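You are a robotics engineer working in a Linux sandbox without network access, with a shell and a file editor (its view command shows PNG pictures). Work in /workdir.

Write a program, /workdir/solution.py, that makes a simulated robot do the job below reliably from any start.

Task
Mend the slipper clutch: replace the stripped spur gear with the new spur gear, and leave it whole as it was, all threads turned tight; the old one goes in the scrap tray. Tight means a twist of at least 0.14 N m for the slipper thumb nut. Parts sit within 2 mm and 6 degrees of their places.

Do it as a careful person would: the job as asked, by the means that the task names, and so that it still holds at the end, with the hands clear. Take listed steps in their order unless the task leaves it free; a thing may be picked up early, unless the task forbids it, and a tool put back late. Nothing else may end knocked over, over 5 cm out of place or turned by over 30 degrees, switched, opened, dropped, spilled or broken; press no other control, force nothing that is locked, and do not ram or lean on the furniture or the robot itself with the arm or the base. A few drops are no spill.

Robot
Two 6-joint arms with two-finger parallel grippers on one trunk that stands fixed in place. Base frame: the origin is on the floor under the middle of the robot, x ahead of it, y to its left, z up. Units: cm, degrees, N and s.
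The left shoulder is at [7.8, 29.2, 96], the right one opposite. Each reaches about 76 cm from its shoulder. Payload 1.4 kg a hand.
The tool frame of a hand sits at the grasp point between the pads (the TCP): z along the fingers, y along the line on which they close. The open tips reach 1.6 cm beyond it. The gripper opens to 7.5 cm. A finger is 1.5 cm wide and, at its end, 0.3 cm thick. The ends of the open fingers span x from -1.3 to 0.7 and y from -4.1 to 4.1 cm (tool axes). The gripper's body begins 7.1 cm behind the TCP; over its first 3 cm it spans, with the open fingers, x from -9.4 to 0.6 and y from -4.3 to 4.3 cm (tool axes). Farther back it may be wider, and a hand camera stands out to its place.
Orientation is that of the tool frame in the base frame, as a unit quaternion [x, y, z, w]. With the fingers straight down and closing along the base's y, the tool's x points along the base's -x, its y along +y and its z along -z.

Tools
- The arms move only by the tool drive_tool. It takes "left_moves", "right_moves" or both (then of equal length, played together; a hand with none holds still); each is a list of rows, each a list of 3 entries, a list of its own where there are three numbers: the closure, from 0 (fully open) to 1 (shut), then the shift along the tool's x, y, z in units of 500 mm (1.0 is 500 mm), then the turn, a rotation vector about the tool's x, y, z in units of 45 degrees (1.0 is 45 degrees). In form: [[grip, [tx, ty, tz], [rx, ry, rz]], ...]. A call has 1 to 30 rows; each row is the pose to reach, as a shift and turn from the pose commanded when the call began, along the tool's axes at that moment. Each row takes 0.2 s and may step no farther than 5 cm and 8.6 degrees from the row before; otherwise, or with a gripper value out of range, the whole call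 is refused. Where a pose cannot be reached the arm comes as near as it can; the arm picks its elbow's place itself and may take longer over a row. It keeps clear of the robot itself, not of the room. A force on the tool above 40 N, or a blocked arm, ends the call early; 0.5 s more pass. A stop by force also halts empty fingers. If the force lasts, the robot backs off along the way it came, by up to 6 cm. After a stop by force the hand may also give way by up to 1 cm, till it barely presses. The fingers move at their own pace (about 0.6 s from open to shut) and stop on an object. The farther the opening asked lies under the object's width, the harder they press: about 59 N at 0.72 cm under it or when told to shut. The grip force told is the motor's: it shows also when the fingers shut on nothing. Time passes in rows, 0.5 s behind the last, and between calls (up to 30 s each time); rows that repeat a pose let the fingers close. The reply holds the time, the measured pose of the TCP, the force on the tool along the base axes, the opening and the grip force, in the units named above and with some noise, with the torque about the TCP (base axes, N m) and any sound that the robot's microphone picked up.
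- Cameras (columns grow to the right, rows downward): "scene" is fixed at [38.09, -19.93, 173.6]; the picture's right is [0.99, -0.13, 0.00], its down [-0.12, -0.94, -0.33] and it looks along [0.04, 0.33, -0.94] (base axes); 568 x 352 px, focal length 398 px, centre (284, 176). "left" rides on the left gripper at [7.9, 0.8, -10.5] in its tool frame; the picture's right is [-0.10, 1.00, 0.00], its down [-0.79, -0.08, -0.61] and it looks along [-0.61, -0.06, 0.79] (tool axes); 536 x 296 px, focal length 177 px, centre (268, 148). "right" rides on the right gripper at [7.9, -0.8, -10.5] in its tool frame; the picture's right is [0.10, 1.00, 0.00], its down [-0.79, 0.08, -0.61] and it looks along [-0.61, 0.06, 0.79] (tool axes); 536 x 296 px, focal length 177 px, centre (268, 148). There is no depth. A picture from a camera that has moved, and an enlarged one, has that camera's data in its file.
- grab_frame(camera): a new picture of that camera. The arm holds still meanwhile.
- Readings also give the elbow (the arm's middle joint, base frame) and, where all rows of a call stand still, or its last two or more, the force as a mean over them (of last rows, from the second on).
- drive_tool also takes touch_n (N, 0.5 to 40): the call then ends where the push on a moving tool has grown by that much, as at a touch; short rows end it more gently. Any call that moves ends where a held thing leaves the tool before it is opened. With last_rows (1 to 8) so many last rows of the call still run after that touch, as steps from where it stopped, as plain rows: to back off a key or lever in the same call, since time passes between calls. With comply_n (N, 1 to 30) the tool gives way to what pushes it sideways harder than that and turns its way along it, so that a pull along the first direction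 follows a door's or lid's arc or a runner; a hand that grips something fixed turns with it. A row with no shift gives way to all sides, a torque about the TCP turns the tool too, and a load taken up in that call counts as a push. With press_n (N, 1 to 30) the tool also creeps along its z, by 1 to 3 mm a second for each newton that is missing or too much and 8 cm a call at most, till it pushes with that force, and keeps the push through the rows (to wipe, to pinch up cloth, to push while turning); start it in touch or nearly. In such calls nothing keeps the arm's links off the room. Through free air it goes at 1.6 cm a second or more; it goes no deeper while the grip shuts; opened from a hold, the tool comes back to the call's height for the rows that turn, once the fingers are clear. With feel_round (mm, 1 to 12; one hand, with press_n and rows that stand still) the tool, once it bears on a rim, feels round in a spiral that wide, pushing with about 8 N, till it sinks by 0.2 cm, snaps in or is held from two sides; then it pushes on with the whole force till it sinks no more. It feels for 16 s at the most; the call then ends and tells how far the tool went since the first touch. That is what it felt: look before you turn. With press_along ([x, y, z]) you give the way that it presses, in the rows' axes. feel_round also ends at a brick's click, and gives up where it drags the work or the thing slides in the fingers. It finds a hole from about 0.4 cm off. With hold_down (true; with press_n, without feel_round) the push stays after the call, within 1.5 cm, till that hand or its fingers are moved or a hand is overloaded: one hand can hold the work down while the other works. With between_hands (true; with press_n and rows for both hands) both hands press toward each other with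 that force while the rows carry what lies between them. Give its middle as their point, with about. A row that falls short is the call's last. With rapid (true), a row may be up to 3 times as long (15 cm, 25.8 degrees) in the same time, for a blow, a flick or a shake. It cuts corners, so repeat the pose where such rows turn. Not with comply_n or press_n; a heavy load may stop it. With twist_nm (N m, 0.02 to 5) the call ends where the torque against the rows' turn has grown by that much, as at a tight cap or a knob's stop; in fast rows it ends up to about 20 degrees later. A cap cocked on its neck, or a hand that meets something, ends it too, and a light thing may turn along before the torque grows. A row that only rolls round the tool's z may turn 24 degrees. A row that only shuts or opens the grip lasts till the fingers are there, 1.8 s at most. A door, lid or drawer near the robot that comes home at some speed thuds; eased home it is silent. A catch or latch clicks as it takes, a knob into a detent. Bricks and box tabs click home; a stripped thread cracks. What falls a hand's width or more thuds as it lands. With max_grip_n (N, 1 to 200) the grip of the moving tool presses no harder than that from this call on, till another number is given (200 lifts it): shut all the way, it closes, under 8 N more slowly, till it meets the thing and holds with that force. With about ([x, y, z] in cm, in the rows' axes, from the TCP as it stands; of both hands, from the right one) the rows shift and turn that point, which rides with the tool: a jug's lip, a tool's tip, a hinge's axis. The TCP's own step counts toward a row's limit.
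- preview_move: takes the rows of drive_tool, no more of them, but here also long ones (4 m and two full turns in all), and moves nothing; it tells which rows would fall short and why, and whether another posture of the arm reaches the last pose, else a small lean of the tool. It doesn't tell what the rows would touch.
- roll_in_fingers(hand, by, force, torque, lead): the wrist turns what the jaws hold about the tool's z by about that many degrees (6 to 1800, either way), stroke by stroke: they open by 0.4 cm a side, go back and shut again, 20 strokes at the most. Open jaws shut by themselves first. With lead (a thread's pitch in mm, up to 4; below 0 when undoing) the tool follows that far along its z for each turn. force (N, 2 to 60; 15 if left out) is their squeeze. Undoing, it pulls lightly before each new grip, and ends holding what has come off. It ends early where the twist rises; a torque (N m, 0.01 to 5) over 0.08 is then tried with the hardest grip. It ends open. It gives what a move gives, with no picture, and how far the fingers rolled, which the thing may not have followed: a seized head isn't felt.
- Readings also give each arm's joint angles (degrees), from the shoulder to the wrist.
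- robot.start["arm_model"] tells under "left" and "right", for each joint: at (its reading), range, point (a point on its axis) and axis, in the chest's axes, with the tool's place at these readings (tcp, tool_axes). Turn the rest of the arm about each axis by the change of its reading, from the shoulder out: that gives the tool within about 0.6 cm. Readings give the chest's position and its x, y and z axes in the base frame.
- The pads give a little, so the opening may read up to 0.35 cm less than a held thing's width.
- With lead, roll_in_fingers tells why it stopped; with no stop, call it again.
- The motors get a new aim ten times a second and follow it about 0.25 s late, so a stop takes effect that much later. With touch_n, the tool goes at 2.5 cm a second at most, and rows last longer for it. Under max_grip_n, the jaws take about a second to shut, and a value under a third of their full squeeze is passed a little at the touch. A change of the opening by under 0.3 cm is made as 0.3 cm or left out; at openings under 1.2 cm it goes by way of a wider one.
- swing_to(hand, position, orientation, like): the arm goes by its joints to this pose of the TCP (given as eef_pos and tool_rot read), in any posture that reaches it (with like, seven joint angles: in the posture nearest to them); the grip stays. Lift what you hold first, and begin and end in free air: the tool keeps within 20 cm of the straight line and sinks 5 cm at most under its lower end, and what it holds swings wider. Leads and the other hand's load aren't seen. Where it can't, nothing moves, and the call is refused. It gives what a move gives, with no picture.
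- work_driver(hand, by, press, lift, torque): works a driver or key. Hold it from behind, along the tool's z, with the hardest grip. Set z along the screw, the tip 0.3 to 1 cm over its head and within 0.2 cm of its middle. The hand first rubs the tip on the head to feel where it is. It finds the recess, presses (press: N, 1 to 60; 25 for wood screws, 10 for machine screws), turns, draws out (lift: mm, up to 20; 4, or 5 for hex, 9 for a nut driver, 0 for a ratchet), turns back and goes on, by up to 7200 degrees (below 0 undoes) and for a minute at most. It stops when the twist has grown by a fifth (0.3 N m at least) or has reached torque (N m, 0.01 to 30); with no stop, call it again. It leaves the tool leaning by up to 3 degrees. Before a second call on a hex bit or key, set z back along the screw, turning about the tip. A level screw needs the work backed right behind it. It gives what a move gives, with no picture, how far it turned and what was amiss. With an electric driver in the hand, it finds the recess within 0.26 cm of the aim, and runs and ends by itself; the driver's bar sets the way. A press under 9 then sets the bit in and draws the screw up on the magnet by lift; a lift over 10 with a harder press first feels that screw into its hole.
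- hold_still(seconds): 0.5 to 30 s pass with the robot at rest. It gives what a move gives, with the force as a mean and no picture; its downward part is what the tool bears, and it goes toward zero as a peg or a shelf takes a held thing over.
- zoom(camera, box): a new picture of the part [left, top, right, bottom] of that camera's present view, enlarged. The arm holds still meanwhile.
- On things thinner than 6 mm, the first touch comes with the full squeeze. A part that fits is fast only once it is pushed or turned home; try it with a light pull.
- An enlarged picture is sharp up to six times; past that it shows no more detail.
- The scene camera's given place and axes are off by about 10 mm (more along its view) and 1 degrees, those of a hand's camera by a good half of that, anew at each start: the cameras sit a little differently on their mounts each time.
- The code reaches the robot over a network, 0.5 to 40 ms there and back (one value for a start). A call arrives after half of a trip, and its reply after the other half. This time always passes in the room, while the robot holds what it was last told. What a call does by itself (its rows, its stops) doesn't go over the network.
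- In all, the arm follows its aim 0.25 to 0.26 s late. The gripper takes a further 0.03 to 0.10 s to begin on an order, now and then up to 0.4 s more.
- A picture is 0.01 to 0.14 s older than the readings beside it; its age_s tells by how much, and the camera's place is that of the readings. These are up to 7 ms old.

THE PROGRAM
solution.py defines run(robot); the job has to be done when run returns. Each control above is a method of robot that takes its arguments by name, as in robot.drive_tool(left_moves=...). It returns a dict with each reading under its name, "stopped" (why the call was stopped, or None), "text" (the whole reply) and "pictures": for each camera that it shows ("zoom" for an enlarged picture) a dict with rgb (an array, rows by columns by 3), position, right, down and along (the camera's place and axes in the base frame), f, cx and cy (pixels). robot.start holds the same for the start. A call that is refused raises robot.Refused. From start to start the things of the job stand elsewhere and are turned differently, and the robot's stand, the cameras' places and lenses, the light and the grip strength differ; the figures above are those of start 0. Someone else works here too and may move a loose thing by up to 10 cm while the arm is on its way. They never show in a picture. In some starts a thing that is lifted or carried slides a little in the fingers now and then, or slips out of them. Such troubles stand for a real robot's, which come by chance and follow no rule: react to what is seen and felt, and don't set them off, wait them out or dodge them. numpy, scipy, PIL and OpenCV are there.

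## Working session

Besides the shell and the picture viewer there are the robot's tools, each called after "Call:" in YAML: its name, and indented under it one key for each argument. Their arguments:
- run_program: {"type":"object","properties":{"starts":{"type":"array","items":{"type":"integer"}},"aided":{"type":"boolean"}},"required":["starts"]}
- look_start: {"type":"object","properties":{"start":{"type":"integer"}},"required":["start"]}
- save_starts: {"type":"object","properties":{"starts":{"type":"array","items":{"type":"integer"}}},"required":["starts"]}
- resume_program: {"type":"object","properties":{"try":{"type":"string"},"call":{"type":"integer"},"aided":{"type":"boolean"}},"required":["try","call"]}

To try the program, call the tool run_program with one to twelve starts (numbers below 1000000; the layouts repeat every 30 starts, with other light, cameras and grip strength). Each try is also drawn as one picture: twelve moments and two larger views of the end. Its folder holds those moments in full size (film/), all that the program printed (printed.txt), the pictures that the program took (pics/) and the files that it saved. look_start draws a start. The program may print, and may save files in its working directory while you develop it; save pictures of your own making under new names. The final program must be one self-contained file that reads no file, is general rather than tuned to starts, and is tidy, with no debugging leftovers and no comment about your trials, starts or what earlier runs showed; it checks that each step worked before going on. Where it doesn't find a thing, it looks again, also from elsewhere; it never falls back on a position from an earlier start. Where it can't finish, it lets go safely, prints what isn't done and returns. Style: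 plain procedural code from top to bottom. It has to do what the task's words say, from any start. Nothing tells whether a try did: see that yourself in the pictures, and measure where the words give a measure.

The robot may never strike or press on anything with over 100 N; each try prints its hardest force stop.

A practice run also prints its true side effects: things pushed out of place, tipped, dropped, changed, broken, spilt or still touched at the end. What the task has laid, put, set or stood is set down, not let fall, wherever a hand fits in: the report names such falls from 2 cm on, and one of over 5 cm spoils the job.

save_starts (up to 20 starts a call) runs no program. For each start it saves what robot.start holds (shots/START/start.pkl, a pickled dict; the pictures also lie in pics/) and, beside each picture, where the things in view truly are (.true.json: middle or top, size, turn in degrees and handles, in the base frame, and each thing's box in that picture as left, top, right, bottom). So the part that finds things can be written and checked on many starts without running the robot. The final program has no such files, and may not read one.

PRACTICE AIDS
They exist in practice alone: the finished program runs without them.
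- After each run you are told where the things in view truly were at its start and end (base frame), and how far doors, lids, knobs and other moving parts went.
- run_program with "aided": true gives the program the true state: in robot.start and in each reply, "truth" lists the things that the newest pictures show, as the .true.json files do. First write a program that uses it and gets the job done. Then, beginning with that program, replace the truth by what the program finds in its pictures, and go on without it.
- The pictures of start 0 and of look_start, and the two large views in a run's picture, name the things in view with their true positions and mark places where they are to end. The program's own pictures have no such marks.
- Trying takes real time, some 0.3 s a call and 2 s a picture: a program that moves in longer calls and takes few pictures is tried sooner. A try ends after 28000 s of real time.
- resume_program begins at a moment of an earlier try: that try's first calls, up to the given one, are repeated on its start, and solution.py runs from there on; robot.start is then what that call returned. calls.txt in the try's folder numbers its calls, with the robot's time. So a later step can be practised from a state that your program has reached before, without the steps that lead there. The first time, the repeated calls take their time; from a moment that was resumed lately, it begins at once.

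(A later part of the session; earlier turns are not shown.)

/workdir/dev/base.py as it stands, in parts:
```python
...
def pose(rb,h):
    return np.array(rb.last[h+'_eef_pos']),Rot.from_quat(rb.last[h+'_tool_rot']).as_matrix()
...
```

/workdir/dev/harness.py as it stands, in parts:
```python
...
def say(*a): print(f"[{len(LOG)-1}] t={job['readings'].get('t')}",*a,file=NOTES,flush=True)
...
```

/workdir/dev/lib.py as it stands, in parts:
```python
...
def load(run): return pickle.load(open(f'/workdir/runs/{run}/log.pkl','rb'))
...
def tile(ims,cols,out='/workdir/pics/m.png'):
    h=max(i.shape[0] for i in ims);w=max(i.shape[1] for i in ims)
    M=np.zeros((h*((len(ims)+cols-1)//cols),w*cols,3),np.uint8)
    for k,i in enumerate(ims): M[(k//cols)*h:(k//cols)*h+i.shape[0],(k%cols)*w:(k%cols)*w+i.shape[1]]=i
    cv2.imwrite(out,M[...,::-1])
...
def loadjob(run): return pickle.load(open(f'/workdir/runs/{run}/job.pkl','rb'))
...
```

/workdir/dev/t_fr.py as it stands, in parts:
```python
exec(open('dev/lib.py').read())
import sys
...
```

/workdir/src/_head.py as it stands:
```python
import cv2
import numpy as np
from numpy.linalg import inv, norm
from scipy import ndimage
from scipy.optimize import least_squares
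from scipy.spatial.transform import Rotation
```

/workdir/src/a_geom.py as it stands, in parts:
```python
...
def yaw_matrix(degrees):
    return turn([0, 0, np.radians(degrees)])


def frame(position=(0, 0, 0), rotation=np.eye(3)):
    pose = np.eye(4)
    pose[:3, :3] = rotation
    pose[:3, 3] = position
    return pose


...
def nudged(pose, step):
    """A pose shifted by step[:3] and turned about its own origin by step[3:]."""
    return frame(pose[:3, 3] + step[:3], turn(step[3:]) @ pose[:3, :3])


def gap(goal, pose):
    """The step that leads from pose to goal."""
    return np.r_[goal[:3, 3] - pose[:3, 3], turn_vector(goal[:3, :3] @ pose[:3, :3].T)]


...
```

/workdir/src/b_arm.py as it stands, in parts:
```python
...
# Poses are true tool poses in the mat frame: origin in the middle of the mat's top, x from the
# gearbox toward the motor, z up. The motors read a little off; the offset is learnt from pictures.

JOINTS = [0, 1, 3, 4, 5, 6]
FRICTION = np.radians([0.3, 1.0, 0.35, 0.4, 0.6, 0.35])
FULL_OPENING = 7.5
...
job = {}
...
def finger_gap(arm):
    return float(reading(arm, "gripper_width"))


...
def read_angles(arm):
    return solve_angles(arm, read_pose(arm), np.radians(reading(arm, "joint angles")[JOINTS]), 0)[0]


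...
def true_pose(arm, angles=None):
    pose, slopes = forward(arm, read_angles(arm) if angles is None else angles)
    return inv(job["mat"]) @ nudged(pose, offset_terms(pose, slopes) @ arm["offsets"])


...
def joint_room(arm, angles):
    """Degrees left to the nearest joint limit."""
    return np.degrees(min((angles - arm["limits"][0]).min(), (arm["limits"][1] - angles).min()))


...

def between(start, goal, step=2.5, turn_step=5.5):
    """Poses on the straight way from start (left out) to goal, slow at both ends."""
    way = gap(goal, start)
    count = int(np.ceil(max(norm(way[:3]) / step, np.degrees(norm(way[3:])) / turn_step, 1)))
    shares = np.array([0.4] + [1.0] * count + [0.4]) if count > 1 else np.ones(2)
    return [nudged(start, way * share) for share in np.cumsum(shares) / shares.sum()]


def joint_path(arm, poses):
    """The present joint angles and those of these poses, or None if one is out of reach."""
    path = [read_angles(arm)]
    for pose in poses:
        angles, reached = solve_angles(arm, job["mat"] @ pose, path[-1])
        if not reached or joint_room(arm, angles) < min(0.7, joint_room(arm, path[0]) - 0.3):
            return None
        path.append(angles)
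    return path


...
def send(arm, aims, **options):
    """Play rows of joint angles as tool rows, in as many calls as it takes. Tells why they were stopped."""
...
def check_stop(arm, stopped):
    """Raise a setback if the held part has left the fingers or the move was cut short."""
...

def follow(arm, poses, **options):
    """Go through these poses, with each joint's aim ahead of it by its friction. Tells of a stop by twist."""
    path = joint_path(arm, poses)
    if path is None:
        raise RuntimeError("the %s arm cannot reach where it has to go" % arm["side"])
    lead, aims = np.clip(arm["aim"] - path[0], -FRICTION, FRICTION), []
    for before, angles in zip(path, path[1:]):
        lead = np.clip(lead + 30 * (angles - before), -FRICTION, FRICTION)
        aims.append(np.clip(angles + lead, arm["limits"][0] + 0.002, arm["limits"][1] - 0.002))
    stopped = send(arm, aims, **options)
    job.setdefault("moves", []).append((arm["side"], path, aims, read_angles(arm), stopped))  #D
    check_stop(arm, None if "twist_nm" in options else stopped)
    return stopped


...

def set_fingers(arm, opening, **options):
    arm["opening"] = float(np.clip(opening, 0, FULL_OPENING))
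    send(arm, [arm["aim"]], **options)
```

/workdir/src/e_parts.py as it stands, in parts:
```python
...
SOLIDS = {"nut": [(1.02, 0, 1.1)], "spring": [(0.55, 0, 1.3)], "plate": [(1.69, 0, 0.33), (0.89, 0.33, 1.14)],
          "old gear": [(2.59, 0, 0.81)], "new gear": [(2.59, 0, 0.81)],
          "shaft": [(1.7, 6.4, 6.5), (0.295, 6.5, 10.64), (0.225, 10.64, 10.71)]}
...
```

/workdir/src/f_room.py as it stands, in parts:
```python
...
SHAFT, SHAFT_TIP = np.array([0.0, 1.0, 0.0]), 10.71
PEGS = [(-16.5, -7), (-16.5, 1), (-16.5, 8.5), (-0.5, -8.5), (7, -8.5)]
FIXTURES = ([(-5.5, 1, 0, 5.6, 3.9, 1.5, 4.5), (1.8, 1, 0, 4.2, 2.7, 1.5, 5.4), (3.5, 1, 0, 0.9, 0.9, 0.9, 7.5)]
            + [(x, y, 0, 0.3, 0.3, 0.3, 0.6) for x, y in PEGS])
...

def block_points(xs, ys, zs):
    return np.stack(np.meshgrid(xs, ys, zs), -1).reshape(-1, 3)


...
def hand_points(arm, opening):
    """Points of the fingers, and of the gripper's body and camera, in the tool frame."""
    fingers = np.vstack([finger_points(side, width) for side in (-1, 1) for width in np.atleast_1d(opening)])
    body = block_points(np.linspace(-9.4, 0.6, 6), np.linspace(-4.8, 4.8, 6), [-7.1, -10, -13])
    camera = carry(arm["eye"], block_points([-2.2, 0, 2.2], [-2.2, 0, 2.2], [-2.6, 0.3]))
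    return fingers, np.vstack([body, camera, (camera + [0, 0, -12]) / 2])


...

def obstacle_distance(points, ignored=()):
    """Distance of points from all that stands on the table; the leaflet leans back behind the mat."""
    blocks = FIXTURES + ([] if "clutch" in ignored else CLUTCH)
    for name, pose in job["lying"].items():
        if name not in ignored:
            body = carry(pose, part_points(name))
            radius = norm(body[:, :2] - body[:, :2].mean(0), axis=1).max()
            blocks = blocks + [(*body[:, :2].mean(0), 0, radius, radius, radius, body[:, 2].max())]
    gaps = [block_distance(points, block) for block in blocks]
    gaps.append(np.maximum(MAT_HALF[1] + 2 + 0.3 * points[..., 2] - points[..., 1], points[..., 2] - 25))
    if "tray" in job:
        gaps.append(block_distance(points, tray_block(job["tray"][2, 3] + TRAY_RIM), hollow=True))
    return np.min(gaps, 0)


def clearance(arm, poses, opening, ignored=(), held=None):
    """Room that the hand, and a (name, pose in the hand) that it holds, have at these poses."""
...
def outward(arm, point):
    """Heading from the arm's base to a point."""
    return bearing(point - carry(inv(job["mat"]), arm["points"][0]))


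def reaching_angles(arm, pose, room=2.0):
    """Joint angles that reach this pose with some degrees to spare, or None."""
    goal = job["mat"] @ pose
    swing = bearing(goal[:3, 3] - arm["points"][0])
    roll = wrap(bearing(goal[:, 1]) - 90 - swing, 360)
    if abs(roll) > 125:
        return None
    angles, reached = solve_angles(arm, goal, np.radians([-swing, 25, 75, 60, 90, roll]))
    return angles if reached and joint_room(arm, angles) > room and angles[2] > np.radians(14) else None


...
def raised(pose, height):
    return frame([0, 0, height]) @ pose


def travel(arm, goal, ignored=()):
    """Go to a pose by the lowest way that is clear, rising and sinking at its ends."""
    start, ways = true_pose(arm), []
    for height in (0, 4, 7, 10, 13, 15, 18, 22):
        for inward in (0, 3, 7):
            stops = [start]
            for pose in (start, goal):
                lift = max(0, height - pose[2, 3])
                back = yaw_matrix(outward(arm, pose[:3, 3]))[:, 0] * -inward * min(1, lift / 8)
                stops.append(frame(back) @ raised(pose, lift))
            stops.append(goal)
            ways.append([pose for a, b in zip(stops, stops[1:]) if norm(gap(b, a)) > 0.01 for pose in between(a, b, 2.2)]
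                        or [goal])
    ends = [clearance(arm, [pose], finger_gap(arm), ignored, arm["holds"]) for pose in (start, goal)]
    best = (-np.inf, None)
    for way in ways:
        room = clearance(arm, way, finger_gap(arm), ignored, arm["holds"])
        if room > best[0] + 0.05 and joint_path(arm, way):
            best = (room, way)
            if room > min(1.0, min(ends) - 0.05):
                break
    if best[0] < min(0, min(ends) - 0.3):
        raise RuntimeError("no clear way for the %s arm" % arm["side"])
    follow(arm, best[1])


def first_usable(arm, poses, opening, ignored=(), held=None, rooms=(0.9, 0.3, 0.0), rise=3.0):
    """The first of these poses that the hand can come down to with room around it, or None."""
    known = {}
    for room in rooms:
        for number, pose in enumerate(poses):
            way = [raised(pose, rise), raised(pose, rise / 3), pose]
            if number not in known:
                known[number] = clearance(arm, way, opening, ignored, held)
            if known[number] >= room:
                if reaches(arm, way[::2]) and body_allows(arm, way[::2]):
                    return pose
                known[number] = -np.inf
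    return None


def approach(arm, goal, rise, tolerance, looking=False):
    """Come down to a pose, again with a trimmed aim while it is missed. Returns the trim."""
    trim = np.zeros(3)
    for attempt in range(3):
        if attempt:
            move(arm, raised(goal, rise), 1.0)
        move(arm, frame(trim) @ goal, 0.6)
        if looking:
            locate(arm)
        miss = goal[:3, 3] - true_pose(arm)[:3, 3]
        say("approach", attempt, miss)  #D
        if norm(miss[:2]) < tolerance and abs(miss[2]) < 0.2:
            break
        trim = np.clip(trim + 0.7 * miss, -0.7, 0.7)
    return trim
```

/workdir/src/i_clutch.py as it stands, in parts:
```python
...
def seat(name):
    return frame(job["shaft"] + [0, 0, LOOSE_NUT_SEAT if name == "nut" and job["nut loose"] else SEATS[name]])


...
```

```bash
cd /workdir && cp -r src src_bak_020 && python3 - <<'EOF'
import re
p='src/b_arm.py';s=open(p).read()
s=s.replace("FRICTION = np.radians([0.3, 1.0, 0.35, 0.4, 0.6, 0.35])","FRICTION = np.radians([0.3, 0.9, 0.55, 0.62, 0.55, 0.33])\nDROOP = np.radians([0, 0.2, 0.05, 0.1, 0, 0])")
a=s.index("def between(");b=s.index("def joint_path(")
s=s[:a]+'''def row_shares(way, step):
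    """How far along a way each row goes, slowly at both ends."""
    count = int(np.ceil(max(norm(way[:3]) / step, np.degrees(norm(way[3:])) / 5.5, 1)))
    shares = np.array([0.4] + [1.0] * count + [0.4]) if count > 1 else np.ones(2)
    return np.cumsum(shares) / shares.sum()


def between(start, goal, step):
    """Poses on the straight way from start (left out) to goal."""
    way = gap(goal, start)
    return [nudged(start, way * share) for share in row_shares(way, step)]


'''+s[b:]
a=s.index("def follow(");b=s.index("def set_fingers(")
s=s[:a]+'''def drive(arm, path, **options):
    """Go along a path of joint angles, each joint's aim ahead of it by its friction. Tells of a stop by twist."""
    if path is None:
        raise RuntimeError("the %s arm cannot reach where it has to go" % arm["side"])
    lead, aims = np.clip(arm["aim"] + DROOP - path[0], -FRICTION, FRICTION), []
    for before, angles in zip(path, path[1:]):
        lead = np.clip(lead + 30 * (angles - before), -FRICTION, FRICTION)
        aims.append(np.clip(angles + lead - DROOP, arm["limits"][0] + 0.002, arm["limits"][1] - 0.002))
    stopped = send(arm, aims, **options)
    job.setdefault("moves", []).append((arm["side"], path, aims, read_angles(arm), stopped))  #D
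    check_stop(arm, None if "twist_nm" in options else stopped)
    return stopped


def move(arm, goal, step=2.5):
    drive(arm, joint_path(arm, between(true_pose(arm), goal, step)))


def relax(arm):
    """Aim at where the joints are, so that none of them is about to slip."""
    check_stop(arm, send(arm, [read_angles(arm) - DROOP]))


'''+s[b:]
open(p,'w').write(s)

p='src/f_room.py';s=open(p).read()
a=s.index("FIXTURES = (");b=s.index("def block_points(")
s=s[:a]+'''TRANSMISSION = [(-6.7, 1, 0, 3.5, 3.5, 3.5, 4.0), (-6.7, 1, 0, 0.7, 0.7, 0.7, 5.0), (-10, 1, 0, 0.7, 0.7, 0.7, 4.0),
                (-3.3, 1, 0, 0.7, 3.2, 0.7, 4.0), (-1.5, 1, 0, 3.0, 2.3, 0.5, 4.0), (1.6, 1, 0, 4.2, 2.5, 1.6, 5.4),
                (0, 1, 0, 1.7, 1.7, 1.7, 6.5), (3.5, 1, 0, 0.9, 0.9, 0.9, 7.5)]


'''+s[b:]
s=s.replace("np.linspace(-4.8, 4.8, 6), [-7.1, -10, -13])","np.linspace(-4.3, 4.3, 6), [-7.1, -10])\n    body = np.vstack([body, body * [1, 1.12, 0] - [0, 0, 13]])")
s=s.replace('''    body = block_points(np.linspace(-9.4, 0.6, 6), np.linspace(-4.3, 4.3, 6), [-7.1, -10])
    body = np.vstack([body, body * [1, 1.12, 0] - [0, 0, 13]])
    camera''','''    body = block_points(np.linspace(-9.4, 0.6, 8), np.linspace(-4.3, 4.3, 7), [-7.1, -8.6])
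    wrist = block_points(np.linspace(-9.4, 0.6, 6), np.linspace(-4.8, 4.8, 6), [-10.5, -13])
    camera''').replace("np.vstack([body, camera,","np.vstack([body, wrist, camera,")
a=s.index("def obstacle_distance(");b=s.index("    for name, pose in job[\"lying\"]")
s=s[:a]+'''def clutch_blocks():
    """The shaft and the parts that are on it."""
    sizes = [(0.3, SHAFT_TIP)] + [(SOLIDS[name][0][0] + 0.2, seat(name)[2, 3] + SOLIDS[name][-1][2]) for name in job["stack"]]
    return [(*SHAFT[:2], 0, radius, radius, radius, top) for radius, top in sizes]


def obstacle_distance(points, ignored=()):
    """Distance of points from all that stands on the table; the leaflet leans back behind the mat."""
    blocks = TRANSMISSION + [(x, y, 0, 0.3, 0.3, 0.3, 0.6) for x, y in PEGS] + clutch_blocks() * ("clutch" not in ignored)
'''+s[b:]
s=s.replace('''    return angles if reached and joint_room(arm, angles) > room and angles[2] > np.radians(14) else None''',
'''    return angles if reached and joint_room(arm, angles) > 2 and elbow < np.degrees(angles[2]) < 135 else None''')
s=s.replace('''def reaching_angles(arm, pose, room=2.0):
    """Joint angles that reach this pose with some degrees to spare, or None."""''','''def reaching_angles(arm, pose, elbow=23):
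    """Joint angles that reach this pose with some degrees to spare and the elbow bent, or None."""''')
a=s.index("def travel(");b=s.index("def first_usable(")
s=s[:a]+'''def drawn_in(arm, pose, distance):
    return frame(yaw_matrix(outward(arm, pose[:3, 3]))[:, 0] * -distance) @ pose


def rise(arm, height, step=1.0):
    """Go straight up, or up and inward where the arm is too short for that."""
    start = true_pose(arm)
    paths = (joint_path(arm, between(start, drawn_in(arm, raised(start, height), inward * height), step))
             for inward in (0, 0.3, 0.7, 1.5))
    drive(arm, next((path for path in paths if path), None))


def via_angles(arm, pose, height):
    """Joint angles at this height over a pose, drawn in as far as the arm needs; none if it is that high."""
    lift = height - pose[2, 3]
    options = (reaching_angles(arm, drawn_in(arm, raised(pose, lift), inward)) for inward in (0, 1, 2.5, 5, 8, -3))
    return [] if lift < 0.5 else [angles for angles in options if angles is not None][:1]


def travel(arm, goal):
    """Go to a pose by the lowest way that is clear, rising and sinking at its ends."""
    start, end = true_pose(arm), reaching_angles(arm, goal, 10)
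    if end is None:
        raise RuntimeError("the %s arm cannot reach where it has to go" % arm["side"])
    at_ends, best = clearance(arm, [start, goal], finger_gap(arm), held=arm["holds"]), (-np.inf, None)
    for height in (0, 4, 7, 10, 13, 15, 18, 22):
        path = [read_angles(arm)]
        for stop in via_angles(arm, start, height) + via_angles(arm, goal, height) + [end]:
            shares = row_shares(gap(true_pose(arm, stop), true_pose(arm, path[-1])), 2.2)
            path += list(path[-1] + np.outer(shares, stop - path[-1]))
        room = clearance(arm, [true_pose(arm, angles) for angles in path], finger_gap(arm), held=arm["holds"])
        if room > best[0] + 0.05:
            best = (room, path)
        if room > min(1.2, at_ends - 0.05):
            break
    say("travel", height, round(best[0], 2), round(at_ends, 2)) if best[0] < 0.8 else None  #D
    if best[0] < min(0, at_ends - 0.3):
        raise RuntimeError("no clear way for the %s arm" % arm["side"])
    drive(arm, best[1])


'''+s[b:]
s=s.replace("rooms=(0.9, 0.3, 0.0), rise=3.0):","rooms=(0.9, 0.3, 0.0), lift=3.0):").replace("way = [raised(pose, rise), raised(pose, rise / 3), pose]","way = [raised(pose, lift), raised(pose, lift / 3), pose]")
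a=s.index("def approach(")
s=s[:a]+'''def approach(arm, goal, lift, tolerance):
    """Come down to a pose, again with a trimmed aim while it is missed, and rest there."""
    trim = np.zeros(3)
    for attempt in range(3):
        if attempt:
            move(arm, raised(goal, lift), 1.0)
        move(arm, frame(trim) @ goal, 0.45)
        relax(arm)
        miss = goal[:3, 3] - true_pose(arm)[:3, 3]
        say("approach", attempt, miss)  #D
        if norm(miss[:2]) < tolerance and abs(miss[2]) < 0.2:
            break
        trim = np.clip(trim + 0.6 * miss, -0.7, 0.7)
'''
open(p,'w').write(s)
EOF
grep -n "follow(\|shake(\|FIXTURES\|CLUTCH\|rise=\|rise)" src/*.py dev/harness.py
for s in 4 22 8 10 18; do echo "-- $s"; grep -E 'SETBACK' runs/020_start$s/notes.txt | cut -c1-150 | uniq -f2 | head -5; done
```

```text
src/g_find.py:188:    pose = first_usable(arm, poses, finger_gap(arm), rooms=[1.5], rise=0)
src/h_handle.py:24:    return min(block_distance(np.linspace(point, eye, 25)[2:], block).min() for block in FIXTURES[:3] + CLUTCH) > 0.4
src/h_handle.py:89:def let_go(arm, opening, rise):
src/h_handle.py:93:    move(arm, raised(true_pose(arm), rise), 1.0)
src/h_handle.py:178:        tool = first_usable(arm, tools, [WIDTHS[hold[0]], 6.2], held=hold, rooms=(0.7, 0.35), rise=3.5)
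src/i_clutch.py:56:    tool = first_usable(arm, tools, [WIDTHS[name], OPENINGS[name]], ["clutch"], rise=SHAFT_TIP + 1.8 - SEATS[name])
src/i_clutch.py:101:        shake(arm, tool_at(-0.5))
src/i_clutch.py:112:    tool = first_usable(arm, tools, [WIDTHS[name], OPENINGS[name]], ["clutch"], rise=SHAFT_TIP + 2.6 - SEATS[name])
src/i_clutch.py:121:        shake(arm, raised(goal, -0.2), 1.0)
src/i_clutch.py:147:    stopped = follow(arm, [frame(centre + offset * (1 - share)) @ grip_pose("nut", begin + share * (end - begin), tilt)
dev/harness.py:36:        follow(arm,[frame(c)@grip_pose('nut',h0-d,tilt)]*3);out.append((d,round(float(h0-heading_of(arm)),1),float(reading(arm,'torque')[2])))
-- 4
[106] t=241.1 SETBACK no free place for the nut <nut [-0.21, 0.92, 12.3] y21 t0>
[107] t=242.4 SETBACK no free place for the nut <nut [-0.35, 0.92, 12.8] y21 t1>
[111] t=247.8 SETBACK no free place for the nut <tray [14.92, 3.04, 1.2] y-45 t0>
-- 22
[123] t=259.5 SETBACK the nut is not where it was <nut [3.54, 9.05, 0.5] y20 t0>
[331] t=471.1 SETBACK the nut is not where it was <nut [-1.2, 6.58, 0.5] y19 t0>
[354] t=489.1 SETBACK no hand can get at the nut <nut [-1.2, 6.58, 0.5] y19 t0>
-- 8
[179] t=329.4 SETBACK no clear way for the left arm <old gear [15.27, 2.69, 6.6] y-37 t9>
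[181] t=333.3 SETBACK no clear way for the left arm <old gear [14.78, 2.62, 8.5] y-37 t8>
[183] t=336.2 SETBACK no clear way for the left arm <old gear [14.78, 2.62, 8.6] y-37 t8>
[185] t=338.9 SETBACK no clear way for the left arm <old gear [14.71, 2.69, 8.6] y-37 t7>
[187] t=341.3 SETBACK no clear way for the left arm <old gear [14.85, 2.69, 9.6] y-37 t8>
-- 10
[179] t=322.3 SETBACK no clear way for the left arm <old gear [15.91, 2.9, 6.5] y-26 t4>
[179] t=322.3 SETBACK the left arm cannot reach where it has to go <old gear [15.91, 2.9, 6.5] y-26 t4>
-- 18
[132] t=274.8 SETBACK the fingers missed the spring <spring [0.0, 0.99, 9.1] y-43 t0>
[188] t=333.5 SETBACK no clear way for the left arm <old gear [-0.07, 1.06, 12.2] y-45 t0>
[190] t=335.8 SETBACK no clear way for the left arm <old gear [-0.35, 1.06, 12.3] y-45 t1>
[194] t=340.3 SETBACK no clear way for the left arm <old gear [-0.35, 1.06, 12.4] y-45 t1>
[202] t=350.7 SETBACK the left arm was stopped: left hand out of reach, approached as far as the arm can <tray [14.99, -8.2, 1.2] y125 t0>
```

```bash
cd /workdir && grep -n "loose" runs/020_start22/notes.txt | cut -c1-150; cat > /tmp/a.py <<'EOF'
exec(open('dev/lib.py').read())
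L=load('020_start22');J=loadjob('020_start22')
ims=[]
for c in sorted(J['views']):
    if c in (123,) or 120<c<136 or 328<c<356:
        r=L[c][2];pic=list(r['pictures'].values())[0]
        im=np.ascontiguousarray(pic['rgb'][...,:3]);im=cv2.resize(im,(402,222));cv2.putText(im,str(c),(5,20),0,.6,(255,0,0),2);ims.append(im)
tile(ims[:12],3)
EOF
python3 /tmp/a.py
```

```text
8:[20] t=17.1 loose new gear [ -3.081 -11.482   0.001] 0.0 0.89 <new gear [-3.04, -11.53, 0.4] y-123 t0>
47:[123] t=259.5 loose nut [3.479 8.992 0.   ] 0.0 0.83 <nut [3.54, 9.05, 0.5] y20 t0>
59:[146] t=278.2 loose nut [ 3.469  9.021 -0.   ] 0.0 0.6 <nut [3.54, 9.05, 0.5] y20 t0>
73:[166] t=298.9 loose spring [  3.551 -10.491  -0.   ] 0.0 0.73 <spring [3.61, -10.54, 0.6] y-64 t0>
88:[188] t=322.1 loose plate [-4.066  8.82   0.   ] 0.0 0.52 <plate [-4.1, 8.77, 0.6] y-36 t0>
105:[213] t=348.2 loose old gear [ 15.393 -10.064   0.4  ] 0.0 0.67 <old gear [15.41, -10.04, 0.8] y-65 t0>
108:[218] t=352.1 loose new gear [ -3.114 -11.505   0.001] 0.0 0.92 <new gear [-3.04, -11.53, 0.4] y-123 t0>
146:[270] t=405.8 loose plate [-4.087  8.777  0.   ] 0.0 0.59 <plate [-4.1, 8.77, 0.6] y-36 t0>
171:[304] t=444.1 loose spring [  3.555 -10.493  -0.   ] 0.0 0.73 <spring [3.61, -10.54, 0.6] y-64 t0>
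191:[331] t=471.1 loose nut [ 3.092  8.542 -0.   ] 0.0 0.06 <nut [-1.2, 6.58, 0.5] y19 t0>
202:[354] t=489.1 loose nut [-1.231  6.554 -0.   ] 0.0 0.68 <nut [-1.2, 6.58, 0.5] y19 t0>
```

View /workdir/pics/m.png

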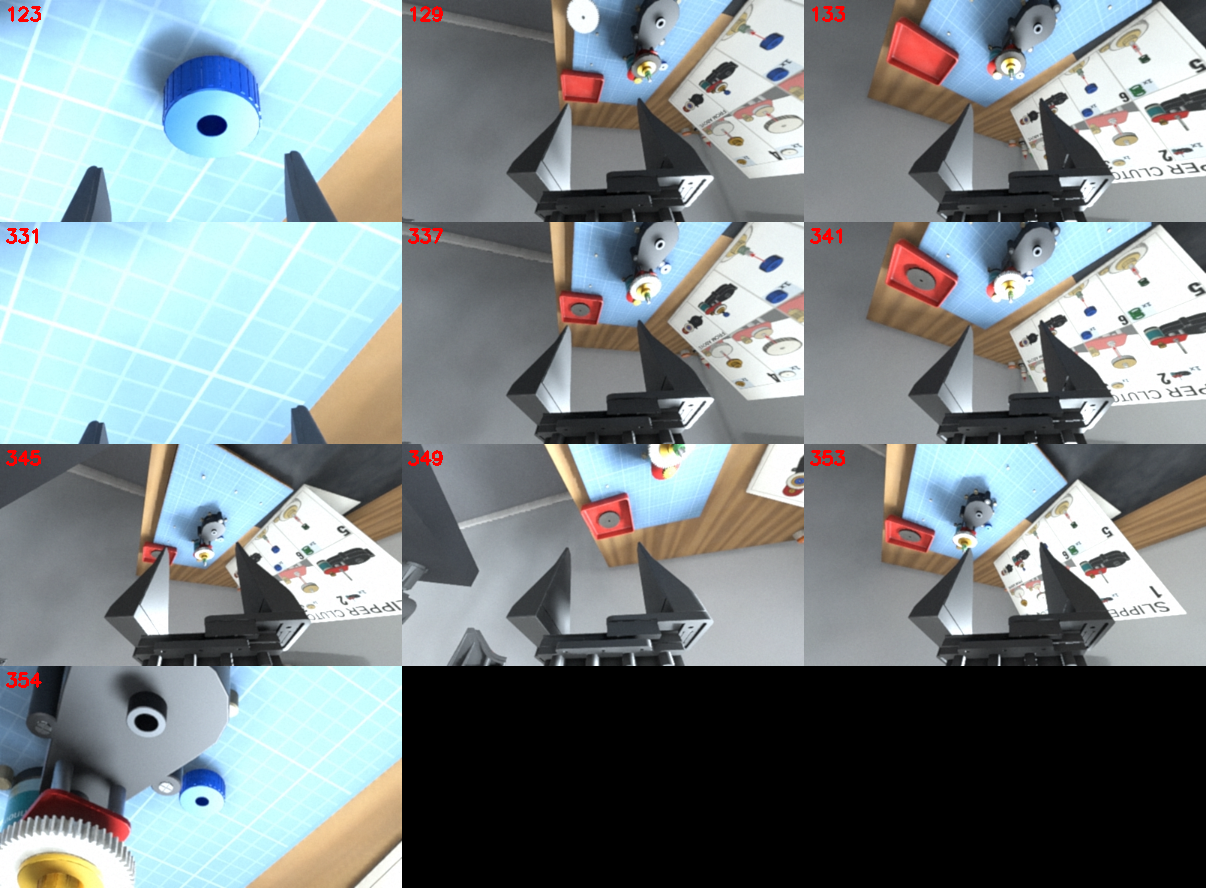

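```bash
cd /workdir && grep -E "tighten|stroke" runs/019_start3/notes.txt | tail -6 | cut -c1-220; grep -E "tighten|stroke|plunge.*nut|seated nut" runs/020_start25/notes.txt | cut -c1-200 | sed -n '1,4p;16,26p'; cat > /tmp/a.py <<'EOF'
exec(open('dev/lib.py').read())
for run in ('019_start3','020_start25'):
    L=load(run)
    print(run,[(i,k['twist_nm'],r['left_torque'][2],bool(r['stopped'])) for i,(n,k,r) in enumerate(L) if 'twist_nm' in k][8:28])
    print([(k.get('max_grip_n'),r['left_gripper_force'],r['left_gripper_width']) for i,(n,k,r) in enumerate(L) if 'max_grip_n' in k][:3])
    print([r['text'][:300] for n,k,r in L if r.get('stopped')][:1])
print(np.degrees(loadjob(run)['left']['limits']))
EOF
python3 /tmp/a.py
```

```text
[360] t=614.6 stroke 1657 None 0.08 [-4.9  0.1  1.2] <nut [0.07, 1.06, 10.5] y152 t0>
[364] t=629.4 stroke 1801 None 0.07 [-7.9  2.2  1.3] <nut [0.07, 1.06, 10.5] y8 t0>
[368] t=644.8 stroke 1945 None 0.06 [-7.1 -0.2  0.2] <nut [-0.0, 0.99, 10.4] y-136 t0>
[372] t=659.9 stroke 2089 None 0.07 [-7.5  0.8 -0.1] <nut [0.07, 1.06, 10.4] y81 t0>
[376] t=673.7 stroke 2195 stopped in row 16 (left hand): the torque grew by the amount asked; the commanded pose is now the measured one -0.03 [ 1.  -1.  -1.4] <nut [-0.0, 0.99, 10.3] y-24 t0>
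[381] t=681.3 tighten -1 stopped in row 3 (left hand): the torque grew by the amount asked; the commanded pose is now the measured one 0.01 <nut [-0.0, 0.99, 10.3] y-25 t0> <trans [-2.4, 0.99, 5.3] y-45 t0>
[337] t=487.0 plunge [-0.022  0.001 -0.345] [ 5.3 -1.9  5.6] <nut [-0.0, 0.99, 10.9] y18 t0>
[338] t=487.9 seated nut [ 0.068  0.967 10.499] <nut [-0.0, 0.99, 10.9] y19 t0> <trans [-2.4, 0.99, 5.3] y-45 t0>
[341] t=492.4 stroke 76 False [ 2.9 -1.3  2.3] <nut [-0.0, 0.99, 10.9] y-57 t0>
[345] t=506.6 stroke 219 False [-5.1  1.6  1.4] <nut [-0.0, 0.99, 10.9] y161 t0>
[393] t=683.9 stroke 1940 False [-6.8  1.6 -0.5] <nut [-0.0, 0.99, 10.4] y-126 t0>
[397] t=699.6 stroke 2084 False [-2.2  0.1  0.8] <nut [-0.0, 0.99, 10.4] y90 t0>
[401] t=714.1 stroke 2196 True [ 4.5 -2.5  2.3] <nut [-0.0, 0.99, 10.3] y-22 t0>
[405] t=731.3 tighten -44 False 0 <nut [0.07, 1.06, 10.3] y-36 t0> <trans [-2.33, 1.06, 5.3] y-46 t0>
[409] t=737.5 stroke 2257 True [-3.5  1.2 -0.2] <nut [-0.0, 0.99, 10.3] y-35 t0>
[413] t=753.2 tighten -43 False 0 <nut [-0.0, 0.99, 10.3] y-41 t0> <trans [-2.4, 0.99, 5.3] y-45 t0>
[417] t=759.3 stroke 2303 True [-5.9  2.5 -3.1] <nut [-0.0, 0.99, 10.3] y-40 t0>
[421] t=775.0 tighten -43 False 0 <nut [-0.0, 0.99, 10.3] y-44 t0> <trans [-2.4, 0.99, 5.3] y-46 t0>
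[425] t=781.1 stroke 2349 True [-4.4  2.3 -3.1] <nut [-0.0, 0.99, 10.3] y-43 t0>
[429] t=796.9 tighten -43 False 0 <nut [-0.0, 0.99, 10.3] y-47 t0> <trans [-2.4, 0.99, 5.3] y-45 t0>
[433] t=802.0 stroke 2392 True [-7.8  4.8 -2.7] <nut [-0.0, 0.99, 10.3] y-46 t0>
019_start3 [(348, 0.2, 0.11, False), (352, 0.2, 0.06, False), (356, 0.2, 0.04, False), (360, 0.2, 0.08, False), (364, 0.2, 0.07, False), (368, 0.2, 0.06, False), (372, 0.2, 0.07, False), (376, 0.2, -0.03, True), (381, 0.26, 0.01, True)]
[(40, 37.0, 2.0), (24, 21.1, 2.02), (24, 19.8, 2.02)]
['t: 673.7\nleft_eef_pos: [41.3, 16.32, 88.7]\nleft_tool_rot: [0.476, 0.865, -0.067, 0.148]\nleft_wrist_force: [1.0, -1.0, -1.4]\nleft_torque: [0.0, 0.01, -0.03]\nleft_gripper_width: 1.92\nleft_gripper_force: 33.2\nleft_joint angles: [20.7, 19.3, 0.0, 102.8, 42.0, 80.1, -35.6]\nleft_elbow: [16.01, 26.21, 120.']
020_start25 [(373, 0.2, 0.02, False), (377, 0.2, 0.01, False), (381, 0.2, 0.1, False), (385, 0.2, 0.04, False), (389, 0.2, 0.07, False), (393, 0.2, 0.05, False), (397, 0.2, 0.03, False), (401, 0.2, -0.05, True), (405, 0.26, 0.17, False), (409, 0.2, -0.06, True), (413, 0.26, 0.23, False), (417, 0.2, -0.11, True), (421, 0.26, 0.22, False), (425, 0.2, -0.05, True), (429, 0.26, 0.3, False), (433, 0.2, -0.1, True), (437, 0.26, 0.35, False), (441, 0.2, 0.05, True), (445, 0.26, 0.3, False), (449, 0.2, -0.03, True)]
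[(40, 34.7, 1.98), (24, 23.1, 1.96), (24, 21.1, 1.96)]
['t: 714.1\nleft_eef_pos: [51.92, 13.42, 88.19]\nleft_tool_rot: [0.499, 0.857, -0.059, 0.117]\nleft_wrist_force: [4.5, -2.5, 2.3]\nleft_torque: [-0.01, 0.08, -0.05]\nleft_gripper_width: 1.92\nleft_gripper_force: 34.8\nleft_joint angles: [20.1, 48.8, 0.0, 56.7, 62.4, 81.1, -39.4]\nleft_elbow: [26.51, 22.51, 11']
[[-148.  -88.    2.  -88.    2. -118.]
 [ 173.  118.  175.   88.  178.  118.]]
```

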